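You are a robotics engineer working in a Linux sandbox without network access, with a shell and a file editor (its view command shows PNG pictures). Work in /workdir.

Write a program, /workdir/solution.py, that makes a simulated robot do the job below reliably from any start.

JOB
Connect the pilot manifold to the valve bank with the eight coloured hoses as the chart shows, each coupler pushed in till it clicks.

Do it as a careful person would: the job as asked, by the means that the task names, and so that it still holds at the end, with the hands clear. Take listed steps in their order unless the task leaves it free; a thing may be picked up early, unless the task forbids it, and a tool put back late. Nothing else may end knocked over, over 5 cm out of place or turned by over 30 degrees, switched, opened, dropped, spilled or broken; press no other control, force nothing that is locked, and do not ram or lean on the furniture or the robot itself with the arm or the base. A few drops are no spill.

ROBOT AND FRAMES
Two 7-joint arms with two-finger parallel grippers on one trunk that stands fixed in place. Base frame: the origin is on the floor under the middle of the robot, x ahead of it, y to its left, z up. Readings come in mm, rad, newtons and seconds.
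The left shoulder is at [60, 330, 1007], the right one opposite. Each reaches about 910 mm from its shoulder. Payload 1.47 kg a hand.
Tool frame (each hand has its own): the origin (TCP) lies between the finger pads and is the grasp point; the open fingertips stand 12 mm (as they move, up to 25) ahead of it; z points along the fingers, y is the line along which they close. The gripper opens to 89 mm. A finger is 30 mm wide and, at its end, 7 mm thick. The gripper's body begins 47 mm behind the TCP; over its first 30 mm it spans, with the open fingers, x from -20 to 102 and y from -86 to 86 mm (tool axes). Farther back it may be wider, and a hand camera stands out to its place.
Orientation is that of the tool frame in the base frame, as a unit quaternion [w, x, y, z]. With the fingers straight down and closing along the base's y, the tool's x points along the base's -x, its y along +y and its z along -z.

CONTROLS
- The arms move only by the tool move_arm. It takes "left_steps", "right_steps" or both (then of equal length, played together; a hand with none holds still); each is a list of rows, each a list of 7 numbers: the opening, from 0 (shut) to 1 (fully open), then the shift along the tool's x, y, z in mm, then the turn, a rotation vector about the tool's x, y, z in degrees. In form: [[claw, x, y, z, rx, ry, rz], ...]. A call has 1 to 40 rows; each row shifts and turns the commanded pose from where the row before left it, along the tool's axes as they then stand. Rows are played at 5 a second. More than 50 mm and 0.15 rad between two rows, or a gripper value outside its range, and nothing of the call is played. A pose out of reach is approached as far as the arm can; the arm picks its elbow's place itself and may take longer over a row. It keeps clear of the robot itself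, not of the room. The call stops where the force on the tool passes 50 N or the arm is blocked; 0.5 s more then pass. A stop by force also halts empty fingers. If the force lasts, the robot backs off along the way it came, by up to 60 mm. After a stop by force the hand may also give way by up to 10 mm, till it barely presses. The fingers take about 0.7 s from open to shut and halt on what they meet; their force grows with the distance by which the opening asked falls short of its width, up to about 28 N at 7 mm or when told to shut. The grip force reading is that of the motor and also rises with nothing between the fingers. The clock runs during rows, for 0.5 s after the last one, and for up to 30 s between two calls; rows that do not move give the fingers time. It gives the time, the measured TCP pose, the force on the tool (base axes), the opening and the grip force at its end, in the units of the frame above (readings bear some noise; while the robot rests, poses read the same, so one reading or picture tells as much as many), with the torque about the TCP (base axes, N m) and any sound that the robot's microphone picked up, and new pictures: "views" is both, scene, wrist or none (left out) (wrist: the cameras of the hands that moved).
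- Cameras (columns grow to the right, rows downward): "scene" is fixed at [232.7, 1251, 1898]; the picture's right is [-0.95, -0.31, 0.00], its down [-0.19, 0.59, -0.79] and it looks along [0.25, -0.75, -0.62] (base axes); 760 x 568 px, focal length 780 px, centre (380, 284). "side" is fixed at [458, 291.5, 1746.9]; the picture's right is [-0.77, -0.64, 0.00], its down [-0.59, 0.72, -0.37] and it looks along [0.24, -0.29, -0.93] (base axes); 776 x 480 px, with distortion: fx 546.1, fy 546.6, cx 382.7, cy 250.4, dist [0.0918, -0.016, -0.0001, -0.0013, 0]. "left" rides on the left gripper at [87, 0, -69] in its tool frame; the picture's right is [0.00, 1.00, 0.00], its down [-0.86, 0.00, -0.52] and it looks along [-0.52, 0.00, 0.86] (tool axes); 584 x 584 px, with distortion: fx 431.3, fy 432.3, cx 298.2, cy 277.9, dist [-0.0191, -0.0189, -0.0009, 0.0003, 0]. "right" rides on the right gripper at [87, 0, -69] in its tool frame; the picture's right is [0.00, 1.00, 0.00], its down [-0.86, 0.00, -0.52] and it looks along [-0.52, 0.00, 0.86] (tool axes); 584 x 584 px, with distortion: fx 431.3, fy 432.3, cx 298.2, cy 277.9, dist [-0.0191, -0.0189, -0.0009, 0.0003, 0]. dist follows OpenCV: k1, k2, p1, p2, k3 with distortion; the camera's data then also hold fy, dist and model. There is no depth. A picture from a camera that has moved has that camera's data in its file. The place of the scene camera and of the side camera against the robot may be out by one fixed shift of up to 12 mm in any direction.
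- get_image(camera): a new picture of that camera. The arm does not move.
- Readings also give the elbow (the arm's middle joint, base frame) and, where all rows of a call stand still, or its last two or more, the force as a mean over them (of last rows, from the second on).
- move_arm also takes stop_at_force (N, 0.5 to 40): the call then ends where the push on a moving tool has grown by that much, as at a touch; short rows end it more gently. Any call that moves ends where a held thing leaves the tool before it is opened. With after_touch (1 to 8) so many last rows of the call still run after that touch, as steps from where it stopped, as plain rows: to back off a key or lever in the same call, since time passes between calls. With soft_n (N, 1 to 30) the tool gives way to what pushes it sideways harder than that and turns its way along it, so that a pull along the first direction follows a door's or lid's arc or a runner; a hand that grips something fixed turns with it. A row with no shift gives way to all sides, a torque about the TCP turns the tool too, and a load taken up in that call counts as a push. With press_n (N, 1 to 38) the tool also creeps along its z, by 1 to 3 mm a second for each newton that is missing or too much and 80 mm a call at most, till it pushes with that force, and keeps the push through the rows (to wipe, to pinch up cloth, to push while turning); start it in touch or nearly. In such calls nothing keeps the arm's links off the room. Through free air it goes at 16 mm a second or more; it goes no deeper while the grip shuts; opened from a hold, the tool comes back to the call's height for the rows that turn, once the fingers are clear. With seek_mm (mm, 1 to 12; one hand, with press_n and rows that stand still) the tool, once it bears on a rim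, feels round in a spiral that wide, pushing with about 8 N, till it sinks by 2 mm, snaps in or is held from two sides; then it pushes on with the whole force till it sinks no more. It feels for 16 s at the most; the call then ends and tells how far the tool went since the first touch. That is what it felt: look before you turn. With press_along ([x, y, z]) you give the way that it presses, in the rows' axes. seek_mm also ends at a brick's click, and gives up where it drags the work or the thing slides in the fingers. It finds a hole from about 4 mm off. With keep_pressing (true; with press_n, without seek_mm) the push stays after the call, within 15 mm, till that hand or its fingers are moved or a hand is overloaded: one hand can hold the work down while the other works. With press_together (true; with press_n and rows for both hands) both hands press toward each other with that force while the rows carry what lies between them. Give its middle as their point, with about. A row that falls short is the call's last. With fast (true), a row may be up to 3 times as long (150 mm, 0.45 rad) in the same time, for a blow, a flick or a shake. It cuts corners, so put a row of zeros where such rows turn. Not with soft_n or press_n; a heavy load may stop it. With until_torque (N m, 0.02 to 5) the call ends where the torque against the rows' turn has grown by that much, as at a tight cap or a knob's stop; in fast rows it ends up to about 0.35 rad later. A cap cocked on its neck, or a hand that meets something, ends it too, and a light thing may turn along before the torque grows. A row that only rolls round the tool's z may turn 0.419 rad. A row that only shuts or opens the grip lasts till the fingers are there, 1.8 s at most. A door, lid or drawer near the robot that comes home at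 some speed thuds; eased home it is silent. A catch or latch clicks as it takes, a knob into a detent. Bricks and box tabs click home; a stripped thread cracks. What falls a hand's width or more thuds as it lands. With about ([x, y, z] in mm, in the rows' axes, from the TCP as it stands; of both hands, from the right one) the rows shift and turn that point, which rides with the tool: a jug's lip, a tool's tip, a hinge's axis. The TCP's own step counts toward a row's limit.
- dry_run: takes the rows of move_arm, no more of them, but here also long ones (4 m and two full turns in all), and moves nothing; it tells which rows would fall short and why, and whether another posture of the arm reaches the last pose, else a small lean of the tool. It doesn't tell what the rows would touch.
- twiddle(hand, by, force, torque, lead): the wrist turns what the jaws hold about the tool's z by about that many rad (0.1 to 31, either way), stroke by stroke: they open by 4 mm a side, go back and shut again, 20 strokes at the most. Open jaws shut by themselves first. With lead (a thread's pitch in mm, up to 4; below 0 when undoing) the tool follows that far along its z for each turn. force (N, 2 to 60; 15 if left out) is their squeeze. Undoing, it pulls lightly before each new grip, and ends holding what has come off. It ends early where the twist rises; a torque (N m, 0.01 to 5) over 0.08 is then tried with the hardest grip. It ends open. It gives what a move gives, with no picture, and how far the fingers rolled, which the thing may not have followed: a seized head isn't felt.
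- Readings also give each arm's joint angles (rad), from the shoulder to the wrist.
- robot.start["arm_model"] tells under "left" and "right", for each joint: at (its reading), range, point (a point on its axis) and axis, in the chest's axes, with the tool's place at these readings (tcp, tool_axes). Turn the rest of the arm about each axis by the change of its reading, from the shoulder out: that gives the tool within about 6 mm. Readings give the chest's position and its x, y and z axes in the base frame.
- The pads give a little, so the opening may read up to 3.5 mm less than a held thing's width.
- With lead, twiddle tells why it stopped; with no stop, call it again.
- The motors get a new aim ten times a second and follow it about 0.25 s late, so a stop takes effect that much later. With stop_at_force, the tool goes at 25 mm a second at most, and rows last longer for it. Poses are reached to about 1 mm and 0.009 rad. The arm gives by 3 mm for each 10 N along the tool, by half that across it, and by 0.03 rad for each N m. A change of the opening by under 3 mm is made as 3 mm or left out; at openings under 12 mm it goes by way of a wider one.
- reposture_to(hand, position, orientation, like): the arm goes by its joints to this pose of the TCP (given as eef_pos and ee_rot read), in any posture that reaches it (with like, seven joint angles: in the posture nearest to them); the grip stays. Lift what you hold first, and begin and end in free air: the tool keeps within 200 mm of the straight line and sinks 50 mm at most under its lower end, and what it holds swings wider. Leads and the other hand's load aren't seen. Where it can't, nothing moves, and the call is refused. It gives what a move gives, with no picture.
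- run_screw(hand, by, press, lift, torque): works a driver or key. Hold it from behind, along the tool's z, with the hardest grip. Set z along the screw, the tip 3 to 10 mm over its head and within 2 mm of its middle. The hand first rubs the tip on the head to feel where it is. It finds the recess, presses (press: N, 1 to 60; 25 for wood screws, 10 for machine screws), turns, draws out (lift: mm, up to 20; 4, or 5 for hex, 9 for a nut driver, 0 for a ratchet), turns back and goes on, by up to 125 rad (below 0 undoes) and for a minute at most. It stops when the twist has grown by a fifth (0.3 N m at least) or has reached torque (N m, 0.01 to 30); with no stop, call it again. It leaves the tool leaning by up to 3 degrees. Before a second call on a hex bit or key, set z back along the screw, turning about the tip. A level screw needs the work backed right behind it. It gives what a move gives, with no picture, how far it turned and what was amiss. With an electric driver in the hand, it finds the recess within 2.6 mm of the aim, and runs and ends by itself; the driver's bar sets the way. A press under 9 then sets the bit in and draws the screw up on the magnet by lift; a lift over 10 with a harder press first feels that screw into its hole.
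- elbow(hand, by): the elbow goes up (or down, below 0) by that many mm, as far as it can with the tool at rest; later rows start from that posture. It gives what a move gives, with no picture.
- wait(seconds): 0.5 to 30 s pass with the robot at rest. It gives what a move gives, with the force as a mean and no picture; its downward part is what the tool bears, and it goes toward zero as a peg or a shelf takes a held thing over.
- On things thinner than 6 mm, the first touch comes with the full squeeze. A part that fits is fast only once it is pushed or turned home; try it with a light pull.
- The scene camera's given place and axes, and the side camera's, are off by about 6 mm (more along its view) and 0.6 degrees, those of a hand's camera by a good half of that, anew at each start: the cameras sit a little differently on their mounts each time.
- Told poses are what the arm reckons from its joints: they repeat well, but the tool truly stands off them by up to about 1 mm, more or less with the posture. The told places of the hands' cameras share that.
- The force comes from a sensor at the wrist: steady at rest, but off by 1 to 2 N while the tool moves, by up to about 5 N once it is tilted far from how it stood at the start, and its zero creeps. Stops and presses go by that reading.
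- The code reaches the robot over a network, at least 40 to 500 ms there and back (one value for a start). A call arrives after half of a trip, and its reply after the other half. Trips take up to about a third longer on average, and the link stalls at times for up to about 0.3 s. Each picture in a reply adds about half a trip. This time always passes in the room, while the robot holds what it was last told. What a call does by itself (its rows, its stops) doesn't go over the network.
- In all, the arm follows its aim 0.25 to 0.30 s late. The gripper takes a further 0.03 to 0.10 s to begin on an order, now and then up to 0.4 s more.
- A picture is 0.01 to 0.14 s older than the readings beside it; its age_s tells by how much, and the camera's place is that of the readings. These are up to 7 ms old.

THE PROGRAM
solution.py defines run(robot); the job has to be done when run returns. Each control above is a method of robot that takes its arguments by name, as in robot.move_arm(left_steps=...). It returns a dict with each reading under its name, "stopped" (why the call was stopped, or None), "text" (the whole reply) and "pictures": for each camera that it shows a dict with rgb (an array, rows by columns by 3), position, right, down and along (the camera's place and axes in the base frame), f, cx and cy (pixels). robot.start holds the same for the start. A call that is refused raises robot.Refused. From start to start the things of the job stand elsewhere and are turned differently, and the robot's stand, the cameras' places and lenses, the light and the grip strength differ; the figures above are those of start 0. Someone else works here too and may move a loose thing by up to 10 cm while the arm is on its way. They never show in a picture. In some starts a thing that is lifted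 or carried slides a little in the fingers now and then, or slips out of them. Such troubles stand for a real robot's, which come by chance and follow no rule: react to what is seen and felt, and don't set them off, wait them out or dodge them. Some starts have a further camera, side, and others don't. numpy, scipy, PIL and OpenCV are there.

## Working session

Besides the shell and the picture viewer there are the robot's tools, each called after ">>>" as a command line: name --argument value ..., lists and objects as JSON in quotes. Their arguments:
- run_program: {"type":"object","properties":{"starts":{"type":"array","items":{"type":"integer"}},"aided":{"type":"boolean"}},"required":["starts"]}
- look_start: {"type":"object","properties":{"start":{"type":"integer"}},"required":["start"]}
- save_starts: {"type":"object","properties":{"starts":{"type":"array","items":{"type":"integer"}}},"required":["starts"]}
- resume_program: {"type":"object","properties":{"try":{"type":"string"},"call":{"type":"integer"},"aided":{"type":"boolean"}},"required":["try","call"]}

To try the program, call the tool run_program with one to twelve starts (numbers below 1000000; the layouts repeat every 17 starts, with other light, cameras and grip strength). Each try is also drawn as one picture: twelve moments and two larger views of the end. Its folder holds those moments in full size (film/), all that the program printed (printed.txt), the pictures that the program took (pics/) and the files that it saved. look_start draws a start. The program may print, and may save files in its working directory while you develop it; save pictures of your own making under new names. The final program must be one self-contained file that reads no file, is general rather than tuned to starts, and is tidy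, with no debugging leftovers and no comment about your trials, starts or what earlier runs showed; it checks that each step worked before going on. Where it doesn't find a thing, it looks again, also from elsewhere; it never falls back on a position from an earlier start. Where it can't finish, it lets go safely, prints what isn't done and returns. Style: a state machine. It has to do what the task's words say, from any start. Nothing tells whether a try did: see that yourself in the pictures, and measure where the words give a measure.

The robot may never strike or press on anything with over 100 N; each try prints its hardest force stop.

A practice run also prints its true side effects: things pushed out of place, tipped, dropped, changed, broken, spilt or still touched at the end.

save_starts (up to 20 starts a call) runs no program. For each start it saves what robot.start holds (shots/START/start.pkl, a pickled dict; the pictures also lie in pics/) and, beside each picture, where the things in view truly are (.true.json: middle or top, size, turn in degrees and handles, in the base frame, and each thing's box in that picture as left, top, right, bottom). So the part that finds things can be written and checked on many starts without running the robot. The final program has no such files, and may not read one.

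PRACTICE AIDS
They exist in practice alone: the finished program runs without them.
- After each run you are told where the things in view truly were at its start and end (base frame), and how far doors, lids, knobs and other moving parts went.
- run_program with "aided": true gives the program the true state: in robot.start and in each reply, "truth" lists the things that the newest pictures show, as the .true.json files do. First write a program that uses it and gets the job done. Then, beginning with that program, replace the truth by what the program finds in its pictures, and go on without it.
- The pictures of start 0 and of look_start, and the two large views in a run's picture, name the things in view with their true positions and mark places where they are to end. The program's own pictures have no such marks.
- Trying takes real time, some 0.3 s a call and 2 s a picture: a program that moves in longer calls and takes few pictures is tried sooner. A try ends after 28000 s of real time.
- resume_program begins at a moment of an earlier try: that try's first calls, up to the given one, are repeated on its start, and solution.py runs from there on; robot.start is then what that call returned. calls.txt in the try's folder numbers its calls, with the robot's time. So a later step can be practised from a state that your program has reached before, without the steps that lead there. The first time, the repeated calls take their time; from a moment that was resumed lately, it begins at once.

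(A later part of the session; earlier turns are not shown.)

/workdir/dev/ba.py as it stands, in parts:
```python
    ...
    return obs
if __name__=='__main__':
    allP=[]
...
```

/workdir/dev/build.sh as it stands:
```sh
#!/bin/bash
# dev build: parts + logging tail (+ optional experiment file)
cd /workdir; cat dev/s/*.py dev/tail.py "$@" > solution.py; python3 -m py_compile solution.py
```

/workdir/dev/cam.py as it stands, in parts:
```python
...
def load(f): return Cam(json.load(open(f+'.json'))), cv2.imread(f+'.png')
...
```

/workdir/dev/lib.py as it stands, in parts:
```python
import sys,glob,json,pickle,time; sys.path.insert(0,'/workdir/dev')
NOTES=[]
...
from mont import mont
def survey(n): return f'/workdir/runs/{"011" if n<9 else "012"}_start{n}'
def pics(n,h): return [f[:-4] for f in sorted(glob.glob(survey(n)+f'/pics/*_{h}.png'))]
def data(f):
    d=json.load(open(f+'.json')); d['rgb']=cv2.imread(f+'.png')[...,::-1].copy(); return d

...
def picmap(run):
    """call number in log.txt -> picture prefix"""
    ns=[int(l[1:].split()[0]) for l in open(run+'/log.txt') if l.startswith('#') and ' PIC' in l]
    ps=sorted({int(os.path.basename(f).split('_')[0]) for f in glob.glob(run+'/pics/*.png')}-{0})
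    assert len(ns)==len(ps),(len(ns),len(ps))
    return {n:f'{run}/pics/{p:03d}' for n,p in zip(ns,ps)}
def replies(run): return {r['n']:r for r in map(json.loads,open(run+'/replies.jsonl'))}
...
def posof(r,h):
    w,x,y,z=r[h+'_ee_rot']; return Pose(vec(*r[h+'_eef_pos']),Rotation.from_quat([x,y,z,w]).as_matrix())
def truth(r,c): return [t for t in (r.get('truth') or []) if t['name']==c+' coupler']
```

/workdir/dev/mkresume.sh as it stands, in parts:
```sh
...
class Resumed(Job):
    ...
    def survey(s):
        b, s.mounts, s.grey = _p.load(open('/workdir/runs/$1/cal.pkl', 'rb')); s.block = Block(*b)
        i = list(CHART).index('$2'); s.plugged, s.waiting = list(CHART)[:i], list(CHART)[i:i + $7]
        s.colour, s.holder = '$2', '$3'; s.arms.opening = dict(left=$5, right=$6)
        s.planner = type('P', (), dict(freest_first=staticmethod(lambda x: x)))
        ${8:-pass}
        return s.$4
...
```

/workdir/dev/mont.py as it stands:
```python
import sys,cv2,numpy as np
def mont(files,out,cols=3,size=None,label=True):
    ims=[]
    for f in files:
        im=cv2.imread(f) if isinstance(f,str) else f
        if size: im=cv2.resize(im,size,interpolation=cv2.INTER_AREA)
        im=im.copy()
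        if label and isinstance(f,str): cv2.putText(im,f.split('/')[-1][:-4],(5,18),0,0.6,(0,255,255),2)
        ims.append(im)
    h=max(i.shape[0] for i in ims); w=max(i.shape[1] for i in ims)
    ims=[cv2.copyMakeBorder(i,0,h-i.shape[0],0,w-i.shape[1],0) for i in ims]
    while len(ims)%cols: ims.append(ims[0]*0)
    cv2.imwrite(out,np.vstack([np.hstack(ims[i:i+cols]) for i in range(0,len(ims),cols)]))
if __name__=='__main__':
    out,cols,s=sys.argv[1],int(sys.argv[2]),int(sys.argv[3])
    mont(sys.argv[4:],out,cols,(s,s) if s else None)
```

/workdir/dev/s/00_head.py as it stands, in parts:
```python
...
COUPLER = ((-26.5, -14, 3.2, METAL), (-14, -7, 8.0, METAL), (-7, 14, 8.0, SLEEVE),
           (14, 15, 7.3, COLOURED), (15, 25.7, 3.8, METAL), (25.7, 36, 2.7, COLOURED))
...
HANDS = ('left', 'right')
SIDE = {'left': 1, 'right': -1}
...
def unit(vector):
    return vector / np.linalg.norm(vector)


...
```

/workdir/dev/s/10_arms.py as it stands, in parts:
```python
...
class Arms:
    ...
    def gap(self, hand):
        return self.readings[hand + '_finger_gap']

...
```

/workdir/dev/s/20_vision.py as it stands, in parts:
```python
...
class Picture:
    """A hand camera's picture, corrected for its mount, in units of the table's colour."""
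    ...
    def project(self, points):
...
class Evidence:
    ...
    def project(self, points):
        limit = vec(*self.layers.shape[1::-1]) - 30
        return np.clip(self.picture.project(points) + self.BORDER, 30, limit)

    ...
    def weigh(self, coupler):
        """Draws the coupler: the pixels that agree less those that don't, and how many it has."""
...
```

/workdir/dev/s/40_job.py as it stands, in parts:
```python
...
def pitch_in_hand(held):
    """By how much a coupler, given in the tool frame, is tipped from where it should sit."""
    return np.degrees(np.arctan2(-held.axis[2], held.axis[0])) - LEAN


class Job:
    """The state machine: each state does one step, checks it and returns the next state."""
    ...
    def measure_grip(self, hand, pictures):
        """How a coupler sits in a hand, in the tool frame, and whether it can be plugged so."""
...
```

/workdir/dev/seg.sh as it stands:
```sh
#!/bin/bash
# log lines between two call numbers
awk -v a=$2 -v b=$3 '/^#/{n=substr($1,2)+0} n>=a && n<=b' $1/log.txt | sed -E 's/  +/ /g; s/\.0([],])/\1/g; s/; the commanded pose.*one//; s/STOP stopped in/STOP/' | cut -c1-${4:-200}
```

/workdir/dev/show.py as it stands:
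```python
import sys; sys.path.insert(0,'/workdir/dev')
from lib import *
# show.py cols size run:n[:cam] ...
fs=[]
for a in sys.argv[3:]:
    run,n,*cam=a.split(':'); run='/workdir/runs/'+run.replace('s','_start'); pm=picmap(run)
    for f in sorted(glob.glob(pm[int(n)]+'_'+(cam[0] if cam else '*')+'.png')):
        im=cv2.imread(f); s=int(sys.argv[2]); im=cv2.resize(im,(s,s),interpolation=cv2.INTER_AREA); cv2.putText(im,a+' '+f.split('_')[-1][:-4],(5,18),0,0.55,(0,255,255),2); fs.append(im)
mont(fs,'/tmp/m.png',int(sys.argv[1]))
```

```bash
cd /workdir && python3 dev/flow.py 018s15; dev/seg.sh runs/018_start15 1 36 170
```

```text
== 018_start15
survey#1 r(-5,19,p2) turn_up#2 hand_back#8 q0.39 l(-8,19,p3) r(-5,20,p2)
[blue#37] lift q0.47 l(-8,21,p-1) r(-7,24,p0)
inspect#80 report#87
#1 move t=689.7 | l [539.9 64.6 899.8] F[-0.2 2. -0.8] g4.1 | r [540.2 -64.8 898.9] F[ 1.8 -2.1 0.8] g14.4 PIC 
 held right [-5. -0. 19.3] 1.55 0.21 world [551.5 -51.3 889.4]
 STATE turn_up purple
#2 move t=691.6 | l [539.9 64.6 899.6] F[-0.4 1.8 -0.7] g88.3
#3 move t=693.0 | l [539. 149.8 919.3] F[-0.5 1.4 -0.9] g88.3
#4 move t=694.3 | r [ 539.2 -148.8 919.6] F[0.2 1.6 0.6] g14.4
#5 repo t=696.3 | r [ 549.2 -146.1 1003.4] F[0.2 0.6 0.5] g14.4
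#6 repo t=697.8 | r [ 559.6 -143.2 1086.3] F[-0.5 2. 0. ] g14.4
#7 repo t=699.3 | r [ 570.4 -139.7 1169.8] F[-0.8 2.2 0.1] g14.4
 STATE hand_back purple
#8 move t=703.9 | r [ 619.7 -469.3 1213.4] F[-1.3 1.9 0.8] g14.4
 STATE hang purple
#9 move t=707.4 | l [ 539.4 -190.5 869.6] F[-0.5 1.5 -0.6] g88.3
#10 move t=708.8 | r [ 620.1 -470.3 1227.6] F[-0.9 1.6 0.7] g14.4
#11 move t=717.1 | r [ 620.4 -471. 1250.8] F[-1. 1.7 0.3] g14.4
#12 move t=722.1 | r [ 584.6 -329.5 1330.1] F[-1.1 1.5 0.5] g14.4
 STATE catch purple
#13 move t=723.1 | l [ 533.7 -220.4 852.1] F[-0.4 1.9 -0.7] g88.3 PIC 
#14 move t=725.2 | l [ 593.6 -223.6 872.5] F[-0.3 1.8 -0.7] g88.3 PIC 
 hanging [ 599.6 -289.2 856.2] [-1.5 -1.7 57.3] 0.39
 neck blue 0.0
#15 move t=728.0 | l [ 587.7 -276.4 866.6] F[-0.5 2. -0.7] g88.3
#16 move t=729.4 | l [ 587.5 -276.5 867.9] F[-0.4 1.7 -0.8] g16.0
 STATE bring purple
#17 move t=733.3 | l [542.1 64.6 897.4] F[-0.3 1.8 -1. ] g16.0 | r [ 569.2 -141.1 1168.9] F[-1. 1.3 0.9] g14.4
 STATE turn_level purple
#18 repo t=734.7 | r [ 559.1 -144.2 1085.2] F[-0.5 1.2 0.8] g14.4
#19 repo t=736.1 | r [ 549.7 -147.7 1002.8] F[0. 0.7 1. ] g14.4
#20 repo t=738.1 | r [ 540.2 -150.5 919.3] F[ 0.8 -0.8 0.8] g14.4
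 STATE gauge purple
#21 move t=739.5 | l [539.7 65.2 899.3] F[-0.4 1.8 -1.2] g16.0 | r [539.1 -64.7 898.7] F[ 1.6 -2. 0.9] g14.4 PIC 
 held left [-7.7 0. 19.4] 2.62 0.19 world [550.7 52.3 887.1]
 held right [-5. -0. 19.8] 2.15 0.24 world [550.6 -51. 888.9]
 STATE line_up purple
#22 move t=743.9 | l [664.9 83. 860. ] F[-0.2 1.8 -1.1] g16.0 | r [711.1 -84.3 857. ] F[-0.2 0.4 0.9] g14.4 PIC 
 port left [ 0.2 -0. 0. ]
 port right [-0.8 -0.7 0. ]
#23 move t=745.3 | l [665.3 83.4 831.2] F[-0.1 1.6 -1. ] g16.0 | r [709.4 -85.7 829.5] F[0.4 0.4 1.2] g14.4 PIC 
 STATE enter purple
#24 move t=747.6 | l [665.2 83.8 817.7] F[ 0.1 1.7 -0.9] g16.0
 entered left [-0.2 0.2 1.1]
#25 move t=749.8 | r [710. -85. 815.] F[0. 0.1 4. ] g14.4
 entered right [0.4 0.3 1. ]
 STATE shift_grips purple
#26 move t=750.8 | l [665.1 83.9 818. ] F[-0.1 1.6 -0.7] g25.6
#27 move t=751.9 | l [672.5 81. 841.3] F[-0.3 1.5 -0.8] g25.6
#28 move t=753.1 | l [672.3 80.8 841.2] F[ 0.1 1.8 -0.7] g8.0
#29 move t=754.1 | r [710.3 -85.1 813. ] F[0.1 0.6 1.4] g26.5
#30 move t=755.1 | r [717.9 -82.7 842.4] F[0. 0.5 1. ] g26.5
#31 move t=756.4 | r [718. -82.9 842.5] F[0.1 0.2 1.1] g8.0
 STATE latch purple
#32 move t=758.7 STOP TOUCH HEARD snap | l [673.7 80.7 835.7] F[-4.3 3.7 1.9] g8.0
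#33 move t=761.2 STOP TOUCH HEARD snap | r [720.5 -82.5 832.9] F[-3. -1.7 3.4] g8.0
 STATE withdraw purple
#34 move t=762.9 | l [674.3 80.5 834.6] F[ 0. 1.7 -0.6] g25.6 | r [720.1 -82.6 832.9] F[0.3 0.2 1.3] g25.6
#35 move t=763.7 | l [671.9 81.4 844.4] F[ 0.1 1.7 -0.6] g25.6 | r [721. -82.1 843.8] F[0. 0.4 1.7] g25.6
#36 move t=766.9 | l [560.5 339.6 949.1] F[-0.2 1.6 -0.4] g25.6 | r [ 557.7 -339.2 948. ] F[0.2 0.4 1.4] g25.6 PIC 
 STATE next_hose purple
 STATE find blue
```

```bash
cd /workdir && dev/build.sh && tail -3 solution.py && df -h . | tail -1 && du -sh runs
```

```text
        return call
def watch(job):
    for i in range(3): job.arms.call('get_image', camera=OTHER[job.holder])
/dev/vda        252G  3.6G   78G   5% /
2.0G	runs
```

>>> run_program --starts '[1702,1704,1706,1707,1709,1710,1711,1713]'

```text
start 1702: the program ran to its end; ended at 1216 s after 465 calls; force stops 0; side effects: none; picture: runs/019_start1702/film.png
truly, at the start (base frame, mm): red pilot hose middle [792.0, 56.0, 743.0]; red coupler middle [790.0, 305.0, 747.0], turned 0.0 degrees; red coupler middle [794.0, -192.0, 747.0], turned 0.0 degrees; blue pilot hose middle [600.0, -26.0, 743.0]; blue coupler middle [601.0, 223.0, 747.0], turned 0.0 degrees; blue coupler middle [599.0, -274.0, 747.0], turned 0.0 degrees; yellow pilot hose middle [899.0, -67.0, 743.0]; yellow coupler middle [877.0, 181.0, 747.0], turned 5.0 degrees; yellow coupler middle [922.0, -314.0, 747.0], turned 5.0 degrees; green pilot hose middle [559.0, -94.0, 745.0]; green coupler middle [633.0, 139.0, 752.0], turned -30.0 degrees; green coupler middle [542.0, -340.0, 747.0], turned 0.0 degrees; orange pilot hose middle [630.0, 45.0, 743.0]; orange coupler middle [630.0, 294.0,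 747.0], turned 0.0 degrees; orange coupler middle [630.0, -203.0, 747.0], turned 0.0 degrees; white pilot hose middle [836.0, -74.0, 743.0]
truly, at the end (base frame, mm): red pilot hose middle [736.0, 67.0, 927.0]; red coupler middle [724.0, 171.0, 803.0], turned 13.0 degrees; red coupler middle [727.0, -33.0, 803.0], turned -159.0 degrees; blue pilot hose middle [704.0, 26.0, 929.0]; blue coupler middle [724.0, 125.0, 803.0], turned 33.0 degrees; blue coupler middle [677.0, -79.0, 803.0], turned -136.0 degrees; yellow pilot hose middle [733.0, -27.0, 929.0]; yellow coupler middle [724.0, 79.0, 803.0], turned 12.0 degrees; yellow coupler middle [727.0, -125.0, 803.0], turned -165.0 degrees; green pilot hose middle [717.0, -68.0, 927.0]; green coupler middle [724.0, 33.0, 803.0], turned 34.0 degrees; green coupler middle [677.0, -171.0, 803.0], turned -140.0 degrees; orange pilot hose middle [684.0, 71.0, 929.0]; orange coupler middle [680.0, 171.0, 803.0], turned 11.0 degrees; orange coupler middle [677.0, -33.0, 803.0], turned -151.0 degrees; white pilot hose middle [679.0, 1.0, 922.0]
Not done: the yellow hose from port 3 to STEER B.

start 1704: the program ran to its end; ended at 928 s after 415 calls; force stops 0; side effects: none; picture: runs/019_start1704/film.png
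truly, at the start (base frame, mm): red pilot hose middle [801.0, 39.0, 743.0]; red coupler middle [795.0, 287.0, 747.0], turned 1.0 degrees; red coupler middle [806.0, -210.0, 747.0], turned 1.0 degrees; blue pilot hose middle [597.0, -68.0, 743.0]; blue coupler middle [598.0, 181.0, 747.0], turned 0.0 degrees; blue coupler middle [596.0, -316.0, 747.0], turned 0.0 degrees; yellow pilot hose middle [864.0, 66.0, 743.0]; yellow coupler middle [873.0, 314.0, 747.0], turned -2.0 degrees; yellow coupler middle [855.0, -182.0, 747.0], turned -2.0 degrees; green pilot hose middle [553.0, -167.0, 743.0]; green coupler middle [540.0, 82.0, 747.0], turned 3.0 degrees; green coupler middle [569.0, -415.0, 747.0], turned 4.0 degrees; orange pilot hose middle [639.0, 56.0, 743.0]; orange coupler middle [655.0, 304.0, 747.0], turned -4.0 degrees; orange coupler middle [623.0, -192.0, 747.0], turned -4.0 degrees; white pilot hose middle [821.0, -45.0, 743.0]
truly, at the end (base frame, mm): red pilot hose middle [736.0, 66.0, 927.0]; red coupler middle [724.0, 171.0, 803.0], turned 14.0 degrees; red coupler middle [727.0, -33.0, 803.0], turned -165.0 degrees; blue pilot hose middle [704.0, 25.0, 929.0]; blue coupler middle [724.0, 125.0, 803.0], turned 37.0 degrees; blue coupler middle [677.0, -79.0, 803.0], turned -142.0 degrees; yellow pilot hose middle [732.0, -24.0, 929.0]; yellow coupler middle [724.0, 79.0, 803.0], turned 40.0 degrees; yellow coupler middle [727.0, -125.0, 803.0], turned -136.0 degrees; green pilot hose middle [717.0, -68.0, 927.0]; green coupler middle [724.0, 33.0, 803.0], turned 37.0 degrees; green coupler middle [677.0, -171.0, 803.0], turned -144.0 degrees; orange pilot hose middle [684.0, 71.0, 928.0]; orange coupler middle [680.0, 171.0, 803.0], turned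 17.0 degrees; orange coupler middle [677.0, -33.0, 803.0], turned -168.0 degrees; white pilot hose middle [680.0, -1.0, 922.0]
All eight hoses are connected.

start 1706: the program ran to its end; ended at 1171 s after 461 calls; force stops 0; side effects: none; picture: runs/019_start1706/film.png
truly, at the start (base frame, mm): red pilot hose middle [807.0, 99.0, 743.0]; red coupler middle [807.0, 347.0, 747.0], turned 0.0 degrees; red coupler middle [808.0, -150.0, 747.0], turned 0.0 degrees; blue pilot hose middle [631.0, -81.0, 745.0]; blue coupler middle [592.0, 164.0, 747.0], turned 4.0 degrees; blue coupler middle [671.0, -326.0, 747.0], turned 6.0 degrees; yellow pilot hose middle [871.0, 70.0, 743.0]; yellow coupler middle [848.0, 317.0, 747.0], turned 2.0 degrees; yellow coupler middle [913.0, -175.0, 747.0], turned 12.0 degrees; green pilot hose middle [551.0, -45.0, 745.0]; green coupler middle [547.0, 201.0, 747.0], turned -3.0 degrees; green coupler middle [568.0, -292.0, 747.0], turned 1.0 degrees; orange pilot hose middle [628.0, 69.0, 743.0]; orange coupler middle [631.0, 317.0, 747.0], turned -1.0 degrees; orange coupler middle [626.0, -180.0, 747.0], turned 0.0 degrees; white pilot hose middle [850.0, -138.0, 743.0]
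truly, at the end (base frame, mm): red pilot hose middle [732.0, 67.0, 928.0]; red coupler middle [724.0, 171.0, 803.0], turned 12.0 degrees; red coupler middle [727.0, -33.0, 803.0], turned -156.0 degrees; blue pilot hose middle [706.0, 14.0, 929.0]; blue coupler middle [724.0, 125.0, 803.0], turned 8.0 degrees; blue coupler middle [677.0, -79.0, 803.0], turned -150.0 degrees; yellow pilot hose middle [728.0, -26.0, 929.0]; yellow coupler middle [724.0, 79.0, 803.0], turned 13.0 degrees; yellow coupler middle [727.0, -125.0, 803.0], turned -163.0 degrees; green pilot hose middle [711.0, -69.0, 927.0]; green coupler middle [724.0, 33.0, 803.0], turned 39.0 degrees; green coupler middle [677.0, -171.0, 803.0], turned -148.0 degrees; orange pilot hose middle [680.0, 72.0, 929.0]; orange coupler middle [680.0, 171.0, 803.0], turned 10.0 degrees; orange coupler middle [677.0, -33.0, 803.0], turned -153.0 degrees; white pilot hose middle [677.0, -1.0, 922.0]
red, drag: stopped in row 8 (left hand): the held thing left the tool; the commanded pose is now the measured one
blue, bring: stopped in row 12 (right hand): the held thing left the tool; the commanded pose is now the measured one
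blue, bring: stopped in row 1 (right hand): the held thing left the tool; the commanded pose is now the measured one
teal, bring: stopped in row 10 (right hand): the held thing left the tool; the commanded pose is now the measured one
All eight hoses are connected.

start 1707: the program ran to its end; ended at 956 s after 410 calls; force stops 0; side effects: none; picture: runs/019_start1707/film.png
truly, at the start (base frame, mm): red pilot hose middle [771.0, 78.0, 743.0]; red coupler middle [751.0, 323.0, 747.0], turned -4.0 degrees; red coupler middle [794.0, -166.0, 747.0], turned -4.0 degrees; blue pilot hose middle [604.0, -69.0, 743.0]; blue coupler middle [600.0, 180.0, 747.0], turned 2.0 degrees; blue coupler middle [613.0, -317.0, 747.0], turned 3.0 degrees; yellow pilot hose middle [843.0, 87.0, 743.0]; yellow coupler middle [825.0, 335.0, 747.0], turned 4.0 degrees; yellow coupler middle [862.0, -161.0, 747.0], turned 4.0 degrees; green pilot hose middle [534.0, -87.0, 743.0]; green coupler middle [538.0, 161.0, 747.0], turned -1.0 degrees; green coupler middle [531.0, -336.0, 747.0], turned -1.0 degrees; orange pilot hose middle [621.0, 2.0, 743.0]; orange coupler middle [619.0, 250.0, 747.0], turned 0.0 degrees; orange coupler middle [621.0, -247.0, 747.0], turned 1.0 degrees; white pilot hose middle [881.0, -41.0, 743.0]
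truly, at the end (base frame, mm): red pilot hose middle [736.0, 67.0, 927.0]; red coupler middle [724.0, 171.0, 803.0], turned 13.0 degrees; red coupler middle [727.0, -33.0, 803.0], turned -167.0 degrees; blue pilot hose middle [704.0, 26.0, 929.0]; blue coupler middle [724.0, 125.0, 803.0], turned 36.0 degrees; blue coupler middle [677.0, -79.0, 803.0], turned -143.0 degrees; yellow pilot hose middle [733.0, -26.0, 929.0]; yellow coupler middle [724.0, 79.0, 803.0], turned 14.0 degrees; yellow coupler middle [727.0, -125.0, 803.0], turned -159.0 degrees; green pilot hose middle [717.0, -69.0, 927.0]; green coupler middle [724.0, 33.0, 803.0], turned 20.0 degrees; green coupler middle [677.0, -171.0, 803.0], turned -129.0 degrees; orange pilot hose middle [683.0, 71.0, 929.0]; orange coupler middle [680.0, 171.0, 803.0], turned 12.0 degrees; orange coupler middle [677.0, -33.0, 803.0], turned -159.0 degrees; white pilot hose middle [680.0, -1.0, 923.0]
All eight hoses are connected.

start 1709: the program ran to its end; ended at 1046 s after 413 calls; force stops 0; side effects: none; picture: runs/019_start1709/film.png
truly, at the start (base frame, mm): red pilot hose middle [770.0, 96.0, 745.0]; red coupler middle [755.0, 342.0, 747.0], turned -7.0 degrees; red coupler middle [803.0, -148.0, 747.0], turned -1.0 degrees; blue pilot hose middle [608.0, -66.0, 743.0]; blue coupler middle [597.0, 182.0, 747.0], turned 3.0 degrees; blue coupler middle [619.0, -314.0, 747.0], turned 3.0 degrees; yellow pilot hose middle [882.0, 40.0, 743.0]; yellow coupler middle [865.0, 288.0, 747.0], turned 4.0 degrees; yellow coupler middle [900.0, -208.0, 747.0], turned 4.0 degrees; green pilot hose middle [544.0, -144.0, 743.0]; green coupler middle [535.0, 104.0, 747.0], turned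 2.0 degrees; green coupler middle [555.0, -393.0, 747.0], turned 2.0 degrees; orange pilot hose middle [635.0, 59.0, 743.0]; orange coupler middle [644.0, 307.0, 747.0], turned -2.0 degrees; orange coupler middle [626.0, -189.0, 747.0], turned -2.0 degrees; white pilot hose middle [826.0, 7.0, 743.0]
truly, at the end (base frame, mm): red pilot hose middle [736.0, 66.0, 927.0]; red coupler middle [724.0, 171.0, 803.0], turned 12.0 degrees; red coupler middle [727.0, -33.0, 803.0], turned -162.0 degrees; blue pilot hose middle [705.0, 26.0, 929.0]; blue coupler middle [724.0, 125.0, 803.0], turned 29.0 degrees; blue coupler middle [677.0, -79.0, 803.0], turned -137.0 degrees; yellow pilot hose middle [733.0, -26.0, 929.0]; yellow coupler middle [724.0, 79.0, 803.0], turned 11.0 degrees; yellow coupler middle [727.0, -125.0, 803.0], turned -157.0 degrees; green pilot hose middle [717.0, -68.0, 927.0]; green coupler middle [724.0, 33.0, 803.0], turned 34.0 degrees; green coupler middle [677.0, -171.0, 803.0], turned -144.0 degrees; orange pilot hose middle [684.0, 71.0, 928.0]; orange coupler middle [680.0, 171.0, 803.0], turned 13.0 degrees; orange coupler middle [677.0, -33.0, 803.0], turned -167.0 degrees; white pilot hose middle [680.0, -3.0, 922.0]
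All eight hoses are connected.

start 1710: the program ran to its end; ended at 913 s after 414 calls; force stops 0; side effects: none; picture: runs/019_start1710/film.png
truly, at the start (base frame, mm): red pilot hose middle [788.0, 26.0, 743.0]; red coupler middle [785.0, 274.0, 747.0], turned 1.0 degrees; red coupler middle [791.0, -222.0, 747.0], turned 1.0 degrees; blue pilot hose middle [594.0, -36.0, 743.0]; blue coupler middle [595.0, 212.0, 747.0], turned 0.0 degrees; blue coupler middle [594.0, -285.0, 747.0], turned 0.0 degrees; yellow pilot hose middle [851.0, 108.0, 743.0]; yellow coupler middle [838.0, 356.0, 747.0], turned 3.0 degrees; yellow coupler middle [864.0, -140.0, 747.0], turned 3.0 degrees; green pilot hose middle [540.0, -69.0, 743.0]; green coupler middle [544.0, 179.0, 747.0], turned -1.0 degrees; green coupler middle [536.0, -318.0, 747.0], turned -1.0 degrees; orange pilot hose middle [625.0, 66.0, 743.0]; orange coupler middle [632.0, 314.0, 747.0], turned -2.0 degrees; orange coupler middle [617.0, -182.0, 747.0], turned -2.0 degrees; white pilot hose middle [822.0, -54.0, 743.0]
truly, at the end (base frame, mm): red pilot hose middle [736.0, 66.0, 927.0]; red coupler middle [724.0, 171.0, 803.0], turned 14.0 degrees; red coupler middle [727.0, -33.0, 803.0], turned -164.0 degrees; blue pilot hose middle [704.0, 25.0, 929.0]; blue coupler middle [724.0, 125.0, 803.0], turned 39.0 degrees; blue coupler middle [677.0, -79.0, 803.0], turned -143.0 degrees; yellow pilot hose middle [732.0, -27.0, 929.0]; yellow coupler middle [724.0, 79.0, 803.0], turned 11.0 degrees; yellow coupler middle [727.0, -125.0, 803.0], turned -164.0 degrees; green pilot hose middle [716.0, -68.0, 927.0]; green coupler middle [724.0, 33.0, 803.0], turned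 38.0 degrees; green coupler middle [677.0, -171.0, 803.0], turned -145.0 degrees; orange pilot hose middle [684.0, 71.0, 928.0]; orange coupler middle [680.0, 171.0, 803.0], turned 14.0 degrees; orange coupler middle [677.0, -33.0, 803.0], turned -164.0 degrees; white pilot hose middle [680.0, -1.0, 922.0]
All eight hoses are connected.

start 1711: the program ran to its end; ended at 1443 s after 550 calls; force stops 0; side effects: none; picture: runs/019_start1711/film.png
truly, at the start (base frame, mm): red pilot hose middle [789.0, 40.0, 743.0]; red coupler middle [775.0, 288.0, 747.0], turned 3.0 degrees; red coupler middle [804.0, -208.0, 747.0], turned 3.0 degrees; blue pilot hose middle [611.0, -81.0, 743.0]; blue coupler middle [599.0, 164.0, 747.0], turned -7.0 degrees; blue coupler middle [633.0, -328.0, 747.0], turned 2.0 degrees; yellow pilot hose middle [836.0, 39.0, 746.0]; yellow coupler middle [829.0, 287.0, 747.0], turned -170.0 degrees; yellow coupler middle [866.0, -206.0, 747.0], turned 16.0 degrees; green pilot hose middle [547.0, -57.0, 743.0]; green coupler middle [545.0, 191.0, 747.0], turned 1.0 degrees; green coupler middle [551.0, -306.0, 747.0], turned 1.0 degrees; orange pilot hose middle [612.0, 31.0, 745.0]; orange coupler middle [630.0, 277.0, 747.0], turned 0.0 degrees; orange coupler middle [551.0, -208.0, 752.0], turned -21.0 degrees; white pilot hose middle [877.0, -26.0, 750.0]
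truly, at the end (base frame, mm): red pilot hose middle [736.0, 66.0, 927.0]; red coupler middle [724.0, 171.0, 803.0], turned 16.0 degrees; red coupler middle [727.0, -33.0, 803.0], turned -164.0 degrees; blue pilot hose middle [704.0, 25.0, 929.0]; blue coupler middle [724.0, 125.0, 803.0], turned 35.0 degrees; blue coupler middle [677.0, -79.0, 803.0], turned -139.0 degrees; yellow pilot hose middle [730.0, -26.0, 929.0]; yellow coupler middle [724.0, 79.0, 803.0], turned -50.0 degrees; yellow coupler middle [727.0, -125.0, 803.0], turned -105.0 degrees; green pilot hose middle [717.0, -68.0, 927.0]; green coupler middle [724.0, 33.0, 803.0], turned 35.0 degrees; green coupler middle [677.0, -171.0, 803.0], turned -140.0 degrees; orange pilot hose middle [682.0, 74.0, 928.0]; orange coupler middle [680.0, 171.0, 803.0], turned 38.0 degrees; orange coupler middle [677.0, -33.0, 803.0], turned -135.0 degrees; white pilot hose middle [635.0, -314.0, 743.0]
Not done: the white hose from port 6 to STEER A.

start 1713: the program ran to its end; ended at 1960 s after 688 calls; force stops 0; side effects: none; picture: runs/019_start1713/film.png
truly, at the start (base frame, mm): red pilot hose middle [780.0, 71.0, 745.0]; red coupler middle [723.0, 311.0, 747.0], turned 20.0 degrees; red coupler middle [793.0, -176.0, 747.0], turned -4.0 degrees; blue pilot hose middle [613.0, -76.0, 743.0]; blue coupler middle [603.0, 173.0, 747.0], turned 0.0 degrees; blue coupler middle [630.0, -323.0, 747.0], turned 5.0 degrees; yellow pilot hose middle [861.0, 87.0, 743.0]; yellow coupler middle [864.0, 335.0, 747.0], turned -1.0 degrees; yellow coupler middle [859.0, -162.0, 747.0], turned -1.0 degrees; green pilot hose middle [548.0, -53.0, 743.0]; green coupler middle [545.0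, 195.0, 747.0], turned 1.0 degrees; green coupler middle [551.0, -302.0, 747.0], turned 1.0 degrees; orange pilot hose middle [637.0, 13.0, 743.0]; orange coupler middle [644.0, 261.0, 747.0], turned -2.0 degrees; orange coupler middle [632.0, -236.0, 747.0], turned 1.0 degrees; white pilot hose middle [828.0, -26.0, 743.0]
truly, at the end (base frame, mm): red pilot hose middle [736.0, 66.0, 927.0]; red coupler middle [724.0, 171.0, 803.0], turned 12.0 degrees; red coupler middle [727.0, -33.0, 803.0], turned -166.0 degrees; blue pilot hose middle [704.0, 25.0, 929.0]; blue coupler middle [724.0, 125.0, 803.0], turned 37.0 degrees; blue coupler middle [677.0, -79.0, 803.0], turned -143.0 degrees; yellow pilot hose middle [732.0, -27.0, 929.0]; yellow coupler middle [724.0, 79.0, 803.0], turned 12.0 degrees; yellow coupler middle [727.0, -125.0, 803.0], turned -166.0 degrees; green pilot hose middle [716.0, -68.0, 927.0]; green coupler middle [724.0, 33.0, 803.0], turned 35.0 degrees; green coupler middle [677.0, -171.0, 803.0], turned -145.0 degrees; orange pilot hose middle [683.0, 71.0, 929.0]; orange coupler middle [680.0, 171.0, 803.0], turned 11.0 degrees; orange coupler middle [677.0, -33.0, 803.0], turned -166.0 degrees; white pilot hose middle [633.0, -370.0, 745.0]
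Not done: the white hose from port 6 to STEER A.
```

```bash
cd /workdir; python3 dev/flow.py 019s1702 019s1704 019s1706 019s1707 019s1709 019s1710 019s1711 019s1713 | cut -c1-1100
```

```text
== 9_start1702
survey#1
[red#19] drag [red#33] lift q0.6 l(-6,24,p-0) r(-4,19,p1)
[yellow#70] drag [yellow#85] lift q0.61 l(-7,24,p-1) r(-6,21,p2)
[green#122] lift q0.46 l(-7,20,p-1) r(-5,23,p0)
[purple#165] lift q0.49 l(-6,24,p-1) r(-4,21,p1)
[blue#208] lift q0.52 l(-6,19,p1) r(-5,23,p1)
[teal#251] drag [teal#265] lift q0.49 l(-6,20,p0) r(-6,23,p0)
[orange#305] lift q0.6 l(-6,24,p0) r(-4,16,p2)
[white#348] drag [white#363] lift q0.44 l(-7,24,p-2) r(-5,20,p1) turn_up#385 hand_back#389 steady#391 q0.37 l(-5,23,p-1) r(-5,21,p2) turn_up#404 hand_back#408 steady#410 q0.35 l(-5,24,p-1) r(-5,21,p1) turn_up#423 hand_back#427 steady#429 q0.34 l(-6,18,p-1) r(-5,21,p1) seekl(-1,-0,-0) seekr(-1,0,-0)
inspect#459 report#466
== 9_start1704
survey#1
[red#19] drag [red#33] lift q0.56 l(-7,23,p-0) r(-7,23,p1)
[yellow#70] drag [yellow#85] lift q0.56 l(-5,23,p2) r(-8,23,p0)
[green#122] lift q0.4 l(-5,21,p3) r(-6,23,p1)
[purple#165] lift q0.44 l(-6,23,p1) r(-6,22,p2)
[blue#208] lift q0.52 l(-6,21,p3) r(-6,22,p-0)
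[teal#251] drag [teal#265] lift q0.52 l(-6,20,p1) r(-6,23,p1)
[orange#305] drag [orange#319] lift q0.53 l(-6,23,p1) r(-6,21,p1)
[white#356] drag [white#371] lift q0.42 l(-6,21,p-4) r(-5,21,p-1) seekl(0,1,-0)
inspect#409 report#416
== 9_start1706
survey#1
[red#19] drag !#31:the_held_thing_left_the_tool [red#34] lift q0.36 l(-5,25,p-0) r(-4,16,p4)
[yellow#71] drag [yellow#86] lift q0.66 l(-6,25,p-1) r(-4,20,p1) seekr(-1,-1,3)
[green#124] lift q0.48 l(-5,21,p1) r(-5,24,p2)
[purple#167] lift q0.53 l(-5,25,p-1) r(-5,19,p2)
[blue#210] lift q0.57 THUD !#233:the_held_thing_left_the_tool !#234:the_held_thing_left_the_tool l(-5,24,p-1) turn_up#240 hand_back#246 q0.55 l(-6,24,p0) r(-5,20,p2)
[teal#275] drag [teal#289] lift q0.55 !#306:the_held_thing_left_the_tool l(-5,24,p-2) turn_up#312 hand_back#318 q0.55 l(-5,25,p-2) r(-5,19,p2)
[orange#355] lift q0.6 l(-5,24,p-0) r(-4,16,p2)
[white#399] drag [white#414] lift q0.41 l(-7,19,p-2) r(-2,22,p-1) seekr(-1,-1,1)
inspect#455 report#462
== 9_start1707
survey#1
[red#19] lift q0.59 l(-6,24,p-0) r(-5,21,p0)
[yellow#62] drag [yellow#77] lift q0.61 l(-7,25,p-1) r(-6,20,p-0)
[green#114] lift q0.49 l(-6,19,p2) r(-5,22,p-0) seekr(-4,3,0)
[purple#159] lift q0.45 l(-6,24,p-1) r(-4,19,p3) seekl(-2,2,-2) OFF#193l(11,1)
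[blue#204] lift q0.53 l(-7,22,p1) r(-6,22,p-0)
[teal#247] drag [teal#261] lift q0.53 l(-7,20,p1) r(-6,22,p-0)
[orange#301] drag [orange#315] lift q0.46 l(-6,25,p0) r(-8,24,p-0)
[white#352] drag [white#367] lift q0.43 l(-7,20,p-2) r(-5,22,p-0)
inspect#404 report#411
== 9_start1709
survey#1
[red#19] lift q0.22 steady#40 q0.6 l(-8,24,p0) r(-6,21,p0)
[yellow#68] drag [yellow#83] lift q0.51 l(-5,23,p0) r(-5,16,p4)
[green#120] lift q0.48 l(-6,18,p4) r(-6,24,p1)
[purple#163] lift q0.33 l(-6,23,p1) r(-5,16,p6)
[blue#206] lift q0.54 l(-5,17,p3) r(-6,23,p-1)
[teal#249] drag [teal#263] lift q0.46 l(-4,20,p3) r(-6,23,p-1)
[orange#303] drag [orange#317] lift q0.59 l(-7,24,p1) r(-5,22,p-0)
[white#354] drag [white#369] lift q0.48 l(-7,22,p-1) r(-5,21,p0) seekl(-4,1,-1)
inspect#407 report#414
== 9_start1710
survey#1
[red#19] drag [red#33] lift q0.57 l(-4,23,p-1) r(-5,23,p3)
[yellow#70] drag [yellow#85] lift q0.63 l(-4,23,p-1) r(-5,22,p1)
[green#122] lift q0.48 l(-6,20,p-0) r(-5,23,p0)
[purple#165] lift q0.49 l(-5,23,p-1) r(-6,21,p2)
[blue#208] lift q0.49 l(-6,23,p1) r(-6,23,p-0)
[teal#251] drag [teal#265] lift q0.44 l(-7,23,p0) r(-5,24,p0)
[orange#305] lift q0.56 l(-5,23,p-0) r(-7,23,p1)
[white#349] drag [white#364] lift q0.15 steady#379 q0.4 l(-7,22,p-3) r(-6,23,p-1) seekl(-0,-0,-2)
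inspect#408 report#415
== 9_start1711
survey#1
[red#19] drag [red#33] lift q0.62 l(-6,24,p-2) r(-4,20,p3)
[yellow#70] drag [yellow#85] lift q0.45 l(-6,23,p-3) r(-7,23,p1)
[green#122] lift q0.48 l(-6,20,p-1) r(-4,22,p3)
[purple#165] lift q0.5 l(-5,23,p-2) r(-4,17,p2)
[blue#208] lift q0.54 l(-7,20,p-0) r(-5,22,p1)
[teal#251] drag [teal#265] lift q0.5 l(-7,21,p-1) r(-4,22,p1)
[orange#305] lift q0.53 l(-6,22,p-2) r(-5,22,p0)
[white#348] drag [white#362] lift q0.47 l(-6,24,p-2) r(-4,17,p-1) turn_up#384 hand_back#388 steady#390 q0.37 l(-6,24,p-2) r(-4,17,p-1) turn_up#403 hand_back#407 steady#409 q0.36 l(-5,24,p-3) r(-3,16,p-1) turn_up#422 hand_back#426 steady#428 q0.37 l(-7,24,p-3) r(-4,17,p-1) turn_up#441 hand_back#445 steady#447 q0.37 l(-6,25,p-4) r(-3,17,p-1) turn_up#460 hand_back#464 steady#466 q0.36 l(-6,24,p-4) r(-3,16,p-1) turn_up#479 hand_back#483 steady#485 q0.36 l(-5,24,p-1) r(-3,17,p-0) turn_up#498 hand_back#502 steady#504 q0.35 l(-5,24,p-3) r(-2,16,p-0) turn_up#517 hand_back#521 steady#523 q0.38 l(-4,23,p-2) r(-3,17,p-1) turn_up#536 hand_back#540 start_over#542 put_down#544 [white#547] give_up#547
inspect#547 report#551
== 9_start1713
survey#1
[red#19] lift q0.56 l(-6,23,p-1) r(-4,22,p2)
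[yellow#62] drag [yellow#77] lift q0.58 l(-7,24,p-0) r(-6,20,p0)
[green#114] lift q0.47 l(-7,19,p-0) r(-5,21,p1)
[purple#157] lift q0.47 l(-5,23,p-1) r(-4,22,p1)
[blue#200] lift q0.49 l(-6,20,p3) r(-5,22,p0)
[teal#243] drag [teal#257] lift q0.47 l(-7,19,p2) r(-6,22,p-0)
[orange#297] drag [orange#311] lift q0.57 l(-6,23,p-1) r(-4,22,p1)
[white#348] drag [white#363] lift q0.06 steady#378 q0.06 steady#384 q0.08 start_over#390 put_down#392 [white#395] lift q0.02 steady#413 q0.06 steady#419 q0.05 start_over#425 put_down#427 [white#430] lift q0.05 steady#448 q0.07 steady#454 q0.15 l(-5,17,p-4) r(-2,20,p-1) turn_up#467 hand_back#471 steady#473 q0.04 steady#479 q0.1 steady#485 q0.11 l(-6,17,p-4) r(-2,20,p-1) turn_up#498 hand_back#502 steady#504 q0.08 steady#510 q0.09 steady#516 q0.13 l(-5,16,p-5) r(-2,20,p-3) turn_up#529 hand_back#533 start_over#535 put_down#537 [white#540] lift q0.14 steady#558 q0.05 steady#564 q0.08 start_over#570 put_down#572 [white#575] lift q0.05 steady#593 q0.16 steady#599 q0.11 l(-6,16,p-7) r(-2,20,p-2) turn_up#612 hand_back#616 steady#618 q0.09 steady#624 q0.17 steady#630 q0.11 l(-6,17,p-5) r(-2,20,p-2) turn_up#643 hand_back#647 steady#649 q0.13 steady#655 q0.15 steady#661 q0.12 l(-6,18,p-2) r(-2,20,p-2) turn_up#674 hand_back#678 start_over#680 put_down#682 [white#685] give_up#685
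inspect#685 report#689
```

```bash
cd /workdir && grep -h -A2 -E "^#(384|441) " runs/019_start1702/log.txt | cut -c1-150; grep -h -A2 -E "^#(383) " runs/019_start1711/log.txt| cut -c1-150; grep -h -A2 -E "^#(466) " runs/019_start1713/log.txt| cut -c1-150; for s in 1702 1704 1706 1707 1709 1710 1711 1713; do echo $s $(awk '/STATE/{c=$3} /^   held/ && c=="white"{for(i=1;i<=NF;i++) if($i=="world") printf "%s:%s ", substr($2,1,1), $(i-1)}' runs/019_start$s/log.txt); done; python3 dev/show.py 4 400 019s1713:376 019s1713:377 019s1710:377 019s1710:378 019s1702:384 019s1711:383 019s1713:466 2>&1 | tail -1
```

```text
#384 move t=989.7 | l [539.8  65.1 900.7] F[ 0.3  0.6 -0.4] g16.8 | r [540.4 -65.1 900.2] F[-0.2 -0.2 -1.2] g14.3 PIC 
   held left [-7.   0.  23.7] -2.16 -0.01 world [553.5  48.7 888.2]
   held right [-4.8 -0.  20.5] 1.3 0.14 world [552.4 -50.8 890.6]
--
#441 move t=1150.3 | l [540.   65.4 901. ] F[ 0.1  0.2 -0.5] g16.0 | r [539.3 -64.8 900.2] F[ 0.2  0.1 -1.3] g14.3 PIC 
   held left [-5.8 -0.  17.9] -0.8 0.02 world [550.2  53.1 891. ]
   held right [-4.8 -0.  20.6] 1.23 0.1 world [551.5 -50.4 890.6]
#383 move t=980.0 | l [538.9  64.5 900.9] F[ 1.7  0.6 -1.7] g16.6 | r [540.  -65.4 900.8] F[ 0.1 -1.4 -0.7] g14.8 PIC 
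   held left [-6.2 -0.  24. ] -2.4 -0.08 world [552.9  47.8 889.1]
   held right [-4.3 -0.  17.3] -1.28 0.17 world [550.2 -53.4 892.4]
#466 move t=1252.5 | l [540.7  65.  900.2] F[ 0.5  0.9 -0.4] g15.5 | r [539.8 -65.1 900.4] F[ 1.1  0.8 -1.9] g16.7 PIC 
   held left [-5.   0.  17.1] -4.22 -0.12 world [550.6  53.3 891.3]
   held right [-2.   0.  20.1] -1.31 0.06 world [551.9 -50.5 893.6]
1702 l:-0.01 r:0.14 l:-0.01 r:0.19 l:-0.13 r:0.14 l:0.02 r:0.1
1704 l:0.11 r:0.14
1706 l:0.22 r:0.17
1707 l:0.15 r:0.15
1709 l:0.19 r:0.07
1710 l:0.16 r:0.01
1711 l:-0.08 r:0.17 l:-0.09 r:0.14 l:-0.09 r:0.19 l:-0.08 r:0.17 l:-0.06 r:0.16 l:-0.11 r:0.15 l:-0.09 r:0.18 l:-0.13 r:0.17 l:-0.13 r:0.14
1713 l:-0.12 r:0.06 l:-0.08 r:0.17 l:-0.18 r:-0.01 l:-0.1 r:0.11 l:-0.04 r:0.19 l:-0.17 r:0.1
```

View /tmp/m.png

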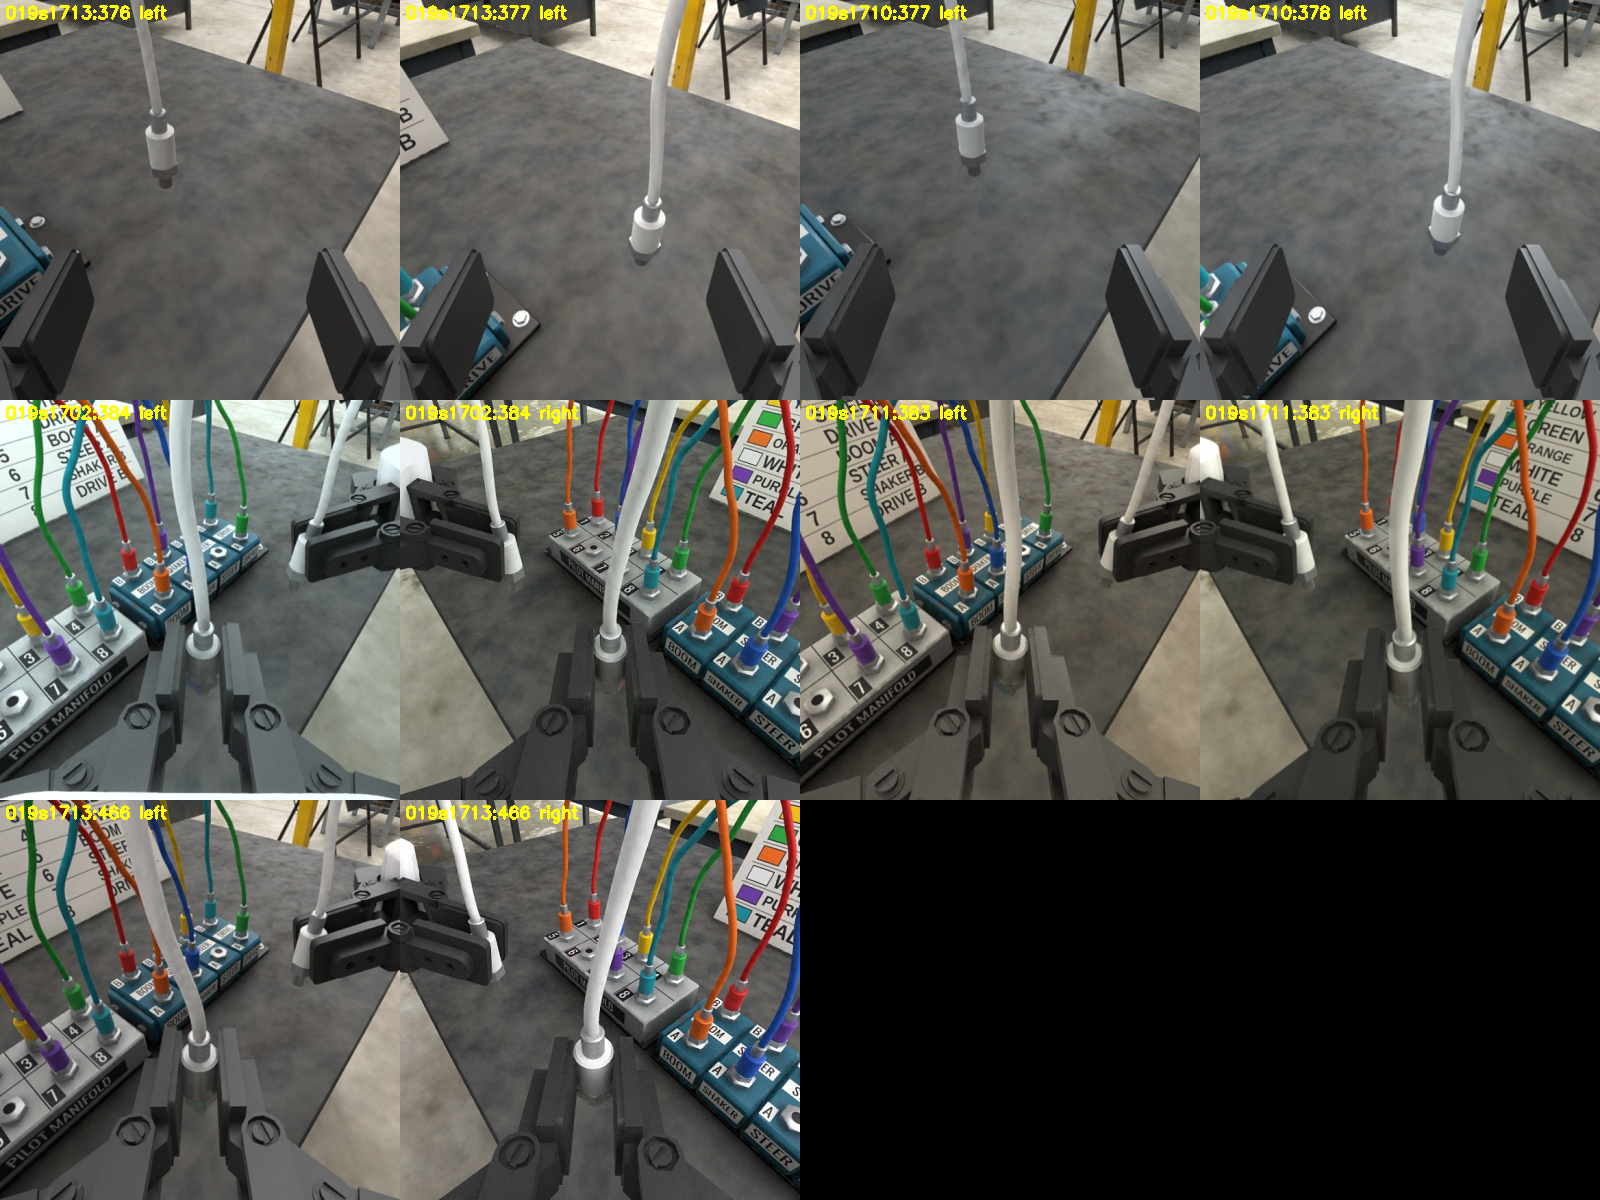

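```bash
cd /workdir && cat > dev/gauges.py <<'E'
import sys; sys.path.insert(0,'/workdir/dev')
from lib import *
def gauges(run,colour):
    n=0; c=None; out=[]
    for l in open(run+'/log.txt'):
        if l.startswith('#'): n=int(l[1:].split()[0])
        elif l.startswith('   STATE'): c=l.split()[2]
        elif l.startswith('   held') and c==colour and n not in out: out.append(n)
    return out
def overlay(p,e,cp,label,S=2,w=80,hh=100):
    u=p.project(cp.middle).astype(int); out=[]
    for im in (p.data['rgb'][...,::-1], np.uint8(np.dstack([(e.layers[300:-300,300:-300,2]+1)*127]*3))):
        im=cv2.copyMakeBorder(im,100,100,100,100,0)[u[1]+100-hh-15:u[1]+100+hh-15,u[0]+100-w:u[0]+100+w]; im=cv2.resize(im,None,fx=S,fy=S)
        ac=unit(np.cross(cp.axis,p.position-cp.middle)); circ=[np.cos(t)*ac+np.sin(t)*np.cross(cp.axis,ac) for t in np.arange(16)*np.pi/8]
        for a0,a1,r,_ in COUPLER:
            o=(p.project(np.array([cp.middle+cp.axis*z+r*k for z in (a0,a1) for k in circ]))-u+(w,hh+15))*S
            cv2.polylines(im,[cv2.convexHull(np.int32(o))],True,(0,0,255),1)
        cv2.putText(im,f'{label} {np.divide(*e.weigh(cp)):.2f}',(5,18),0,0.5,(0,255,255),2); out.append(im)
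    return out
class FakeArms:
    def __init__(s,r): s.r=r
    def pose(s,h): return posof(s.r,h)
    def gap(s,h): return s.r[h+'_finger_gap']
import lib
def measure(run,n,h):
    pm=picmap(run); R=replies(run); b,mounts,grey=pickle.load(open(run+'/cal.pkl','rb'))
    job=Job.__new__(Job); job.arms=FakeArms(R[n]); job.colour=R[n]['colour']; job.tries=Counter()
    ps={k:Picture(data(pm[n]+'_'+k),mounts[k],grey[k]) for k in HANDS}
    box={}; orig=lib.fit_coupler
    def spy(ev,*a): box['ev']=ev; box['cp'],q=orig(ev,*a); return box['cp'],q
    lib.fit_coupler=spy; held,ok=job.measure_grip(h,ps); lib.fit_coupler=orig
    return held,ok,ps,box['ev'],box['cp'],R[n]
if __name__=='__main__':
    if ':' in sys.argv[1]:
        ims=[]
        for a in sys.argv[1:]:
            run,n,h=a.split(':'); h={'l':'left','r':'right'}[h]
            held,ok,ps,ev,cp,r=measure('/workdir/runs/'+run.replace('s','_start'),int(n),h)
            for p,e in zip(ps.values(),ev): ims+=overlay(p,e,cp,a,w=60,hh=70,S=3)
        mont(ims,'/tmp/m.png',4)
    else:
      for run in sorted(glob.glob('/workdir/runs/'+sys.argv[2]+'_start*')):
        for n in gauges(run,sys.argv[1])[:int(sys.argv[3])]:
            s=''
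            for h in HANDS:
                held,ok,ps,ev,cp,r=measure(run,n,h); q=[np.divide(*e.weigh(cp)) for e in ev][::SIDE[h]]
                t=[np.array(t['centre']) for t in truth(r,r['colour'])]
                s+=f' | {h[0]} ({held.middle[0]:.1f},{held.middle[2]:.1f},p{pitch_in_hand(held):.1f}) own {q[0]:.2f} other {q[1]:.2f} {"ok" if ok else "NO"}'
            print(run[14:],n,s,flush=True)
E
python3 dev/gauges.py white 019 1;  python3 dev/gauges.py 019s1702:384:l 019s1711:383:l 019s1713:466:l
```

```text
019_start1702 384  | l (-7.0,23.7,p-2.2) own -0.01 other 0.34 NO | r (-4.8,20.5,p1.3) own 0.14 other 0.20 ok
019_start1704 392  | l (-6.0,21.0,p-4.1) own 0.11 other 0.35 ok | r (-5.4,21.3,p-0.8) own 0.14 other 0.29 ok
019_start1706 438  | l (-7.0,19.1,p-2.2) own 0.22 other 0.25 ok | r (-2.4,22.4,p-0.5) own 0.17 other 0.30 ok
019_start1707 388  | l (-6.9,19.9,p-1.6) own 0.15 other 0.20 ok | r (-5.4,22.4,p-0.4) own 0.15 other 0.40 ok
019_start1709 390  | l (-6.9,22.5,p-1.3) own 0.19 other 0.35 ok | r (-5.0,21.3,p0.3) own 0.07 other 0.36 ok
019_start1710 391  | l (-6.9,22.4,p-2.9) own 0.16 other 0.32 ok | r (-6.0,23.0,p-1.3) own 0.01 other 0.25 ok
019_start1711 383  | l (-6.2,24.0,p-2.4) own -0.08 other 0.34 NO | r (-4.3,17.3,p-1.3) own 0.19 other 0.17 ok
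019_start1713 466  | l (-5.0,17.1,p-4.2) own -0.12 other 0.19 NO | r (-2.0,20.1,p-1.3) own 0.22 other 0.06 ok
```

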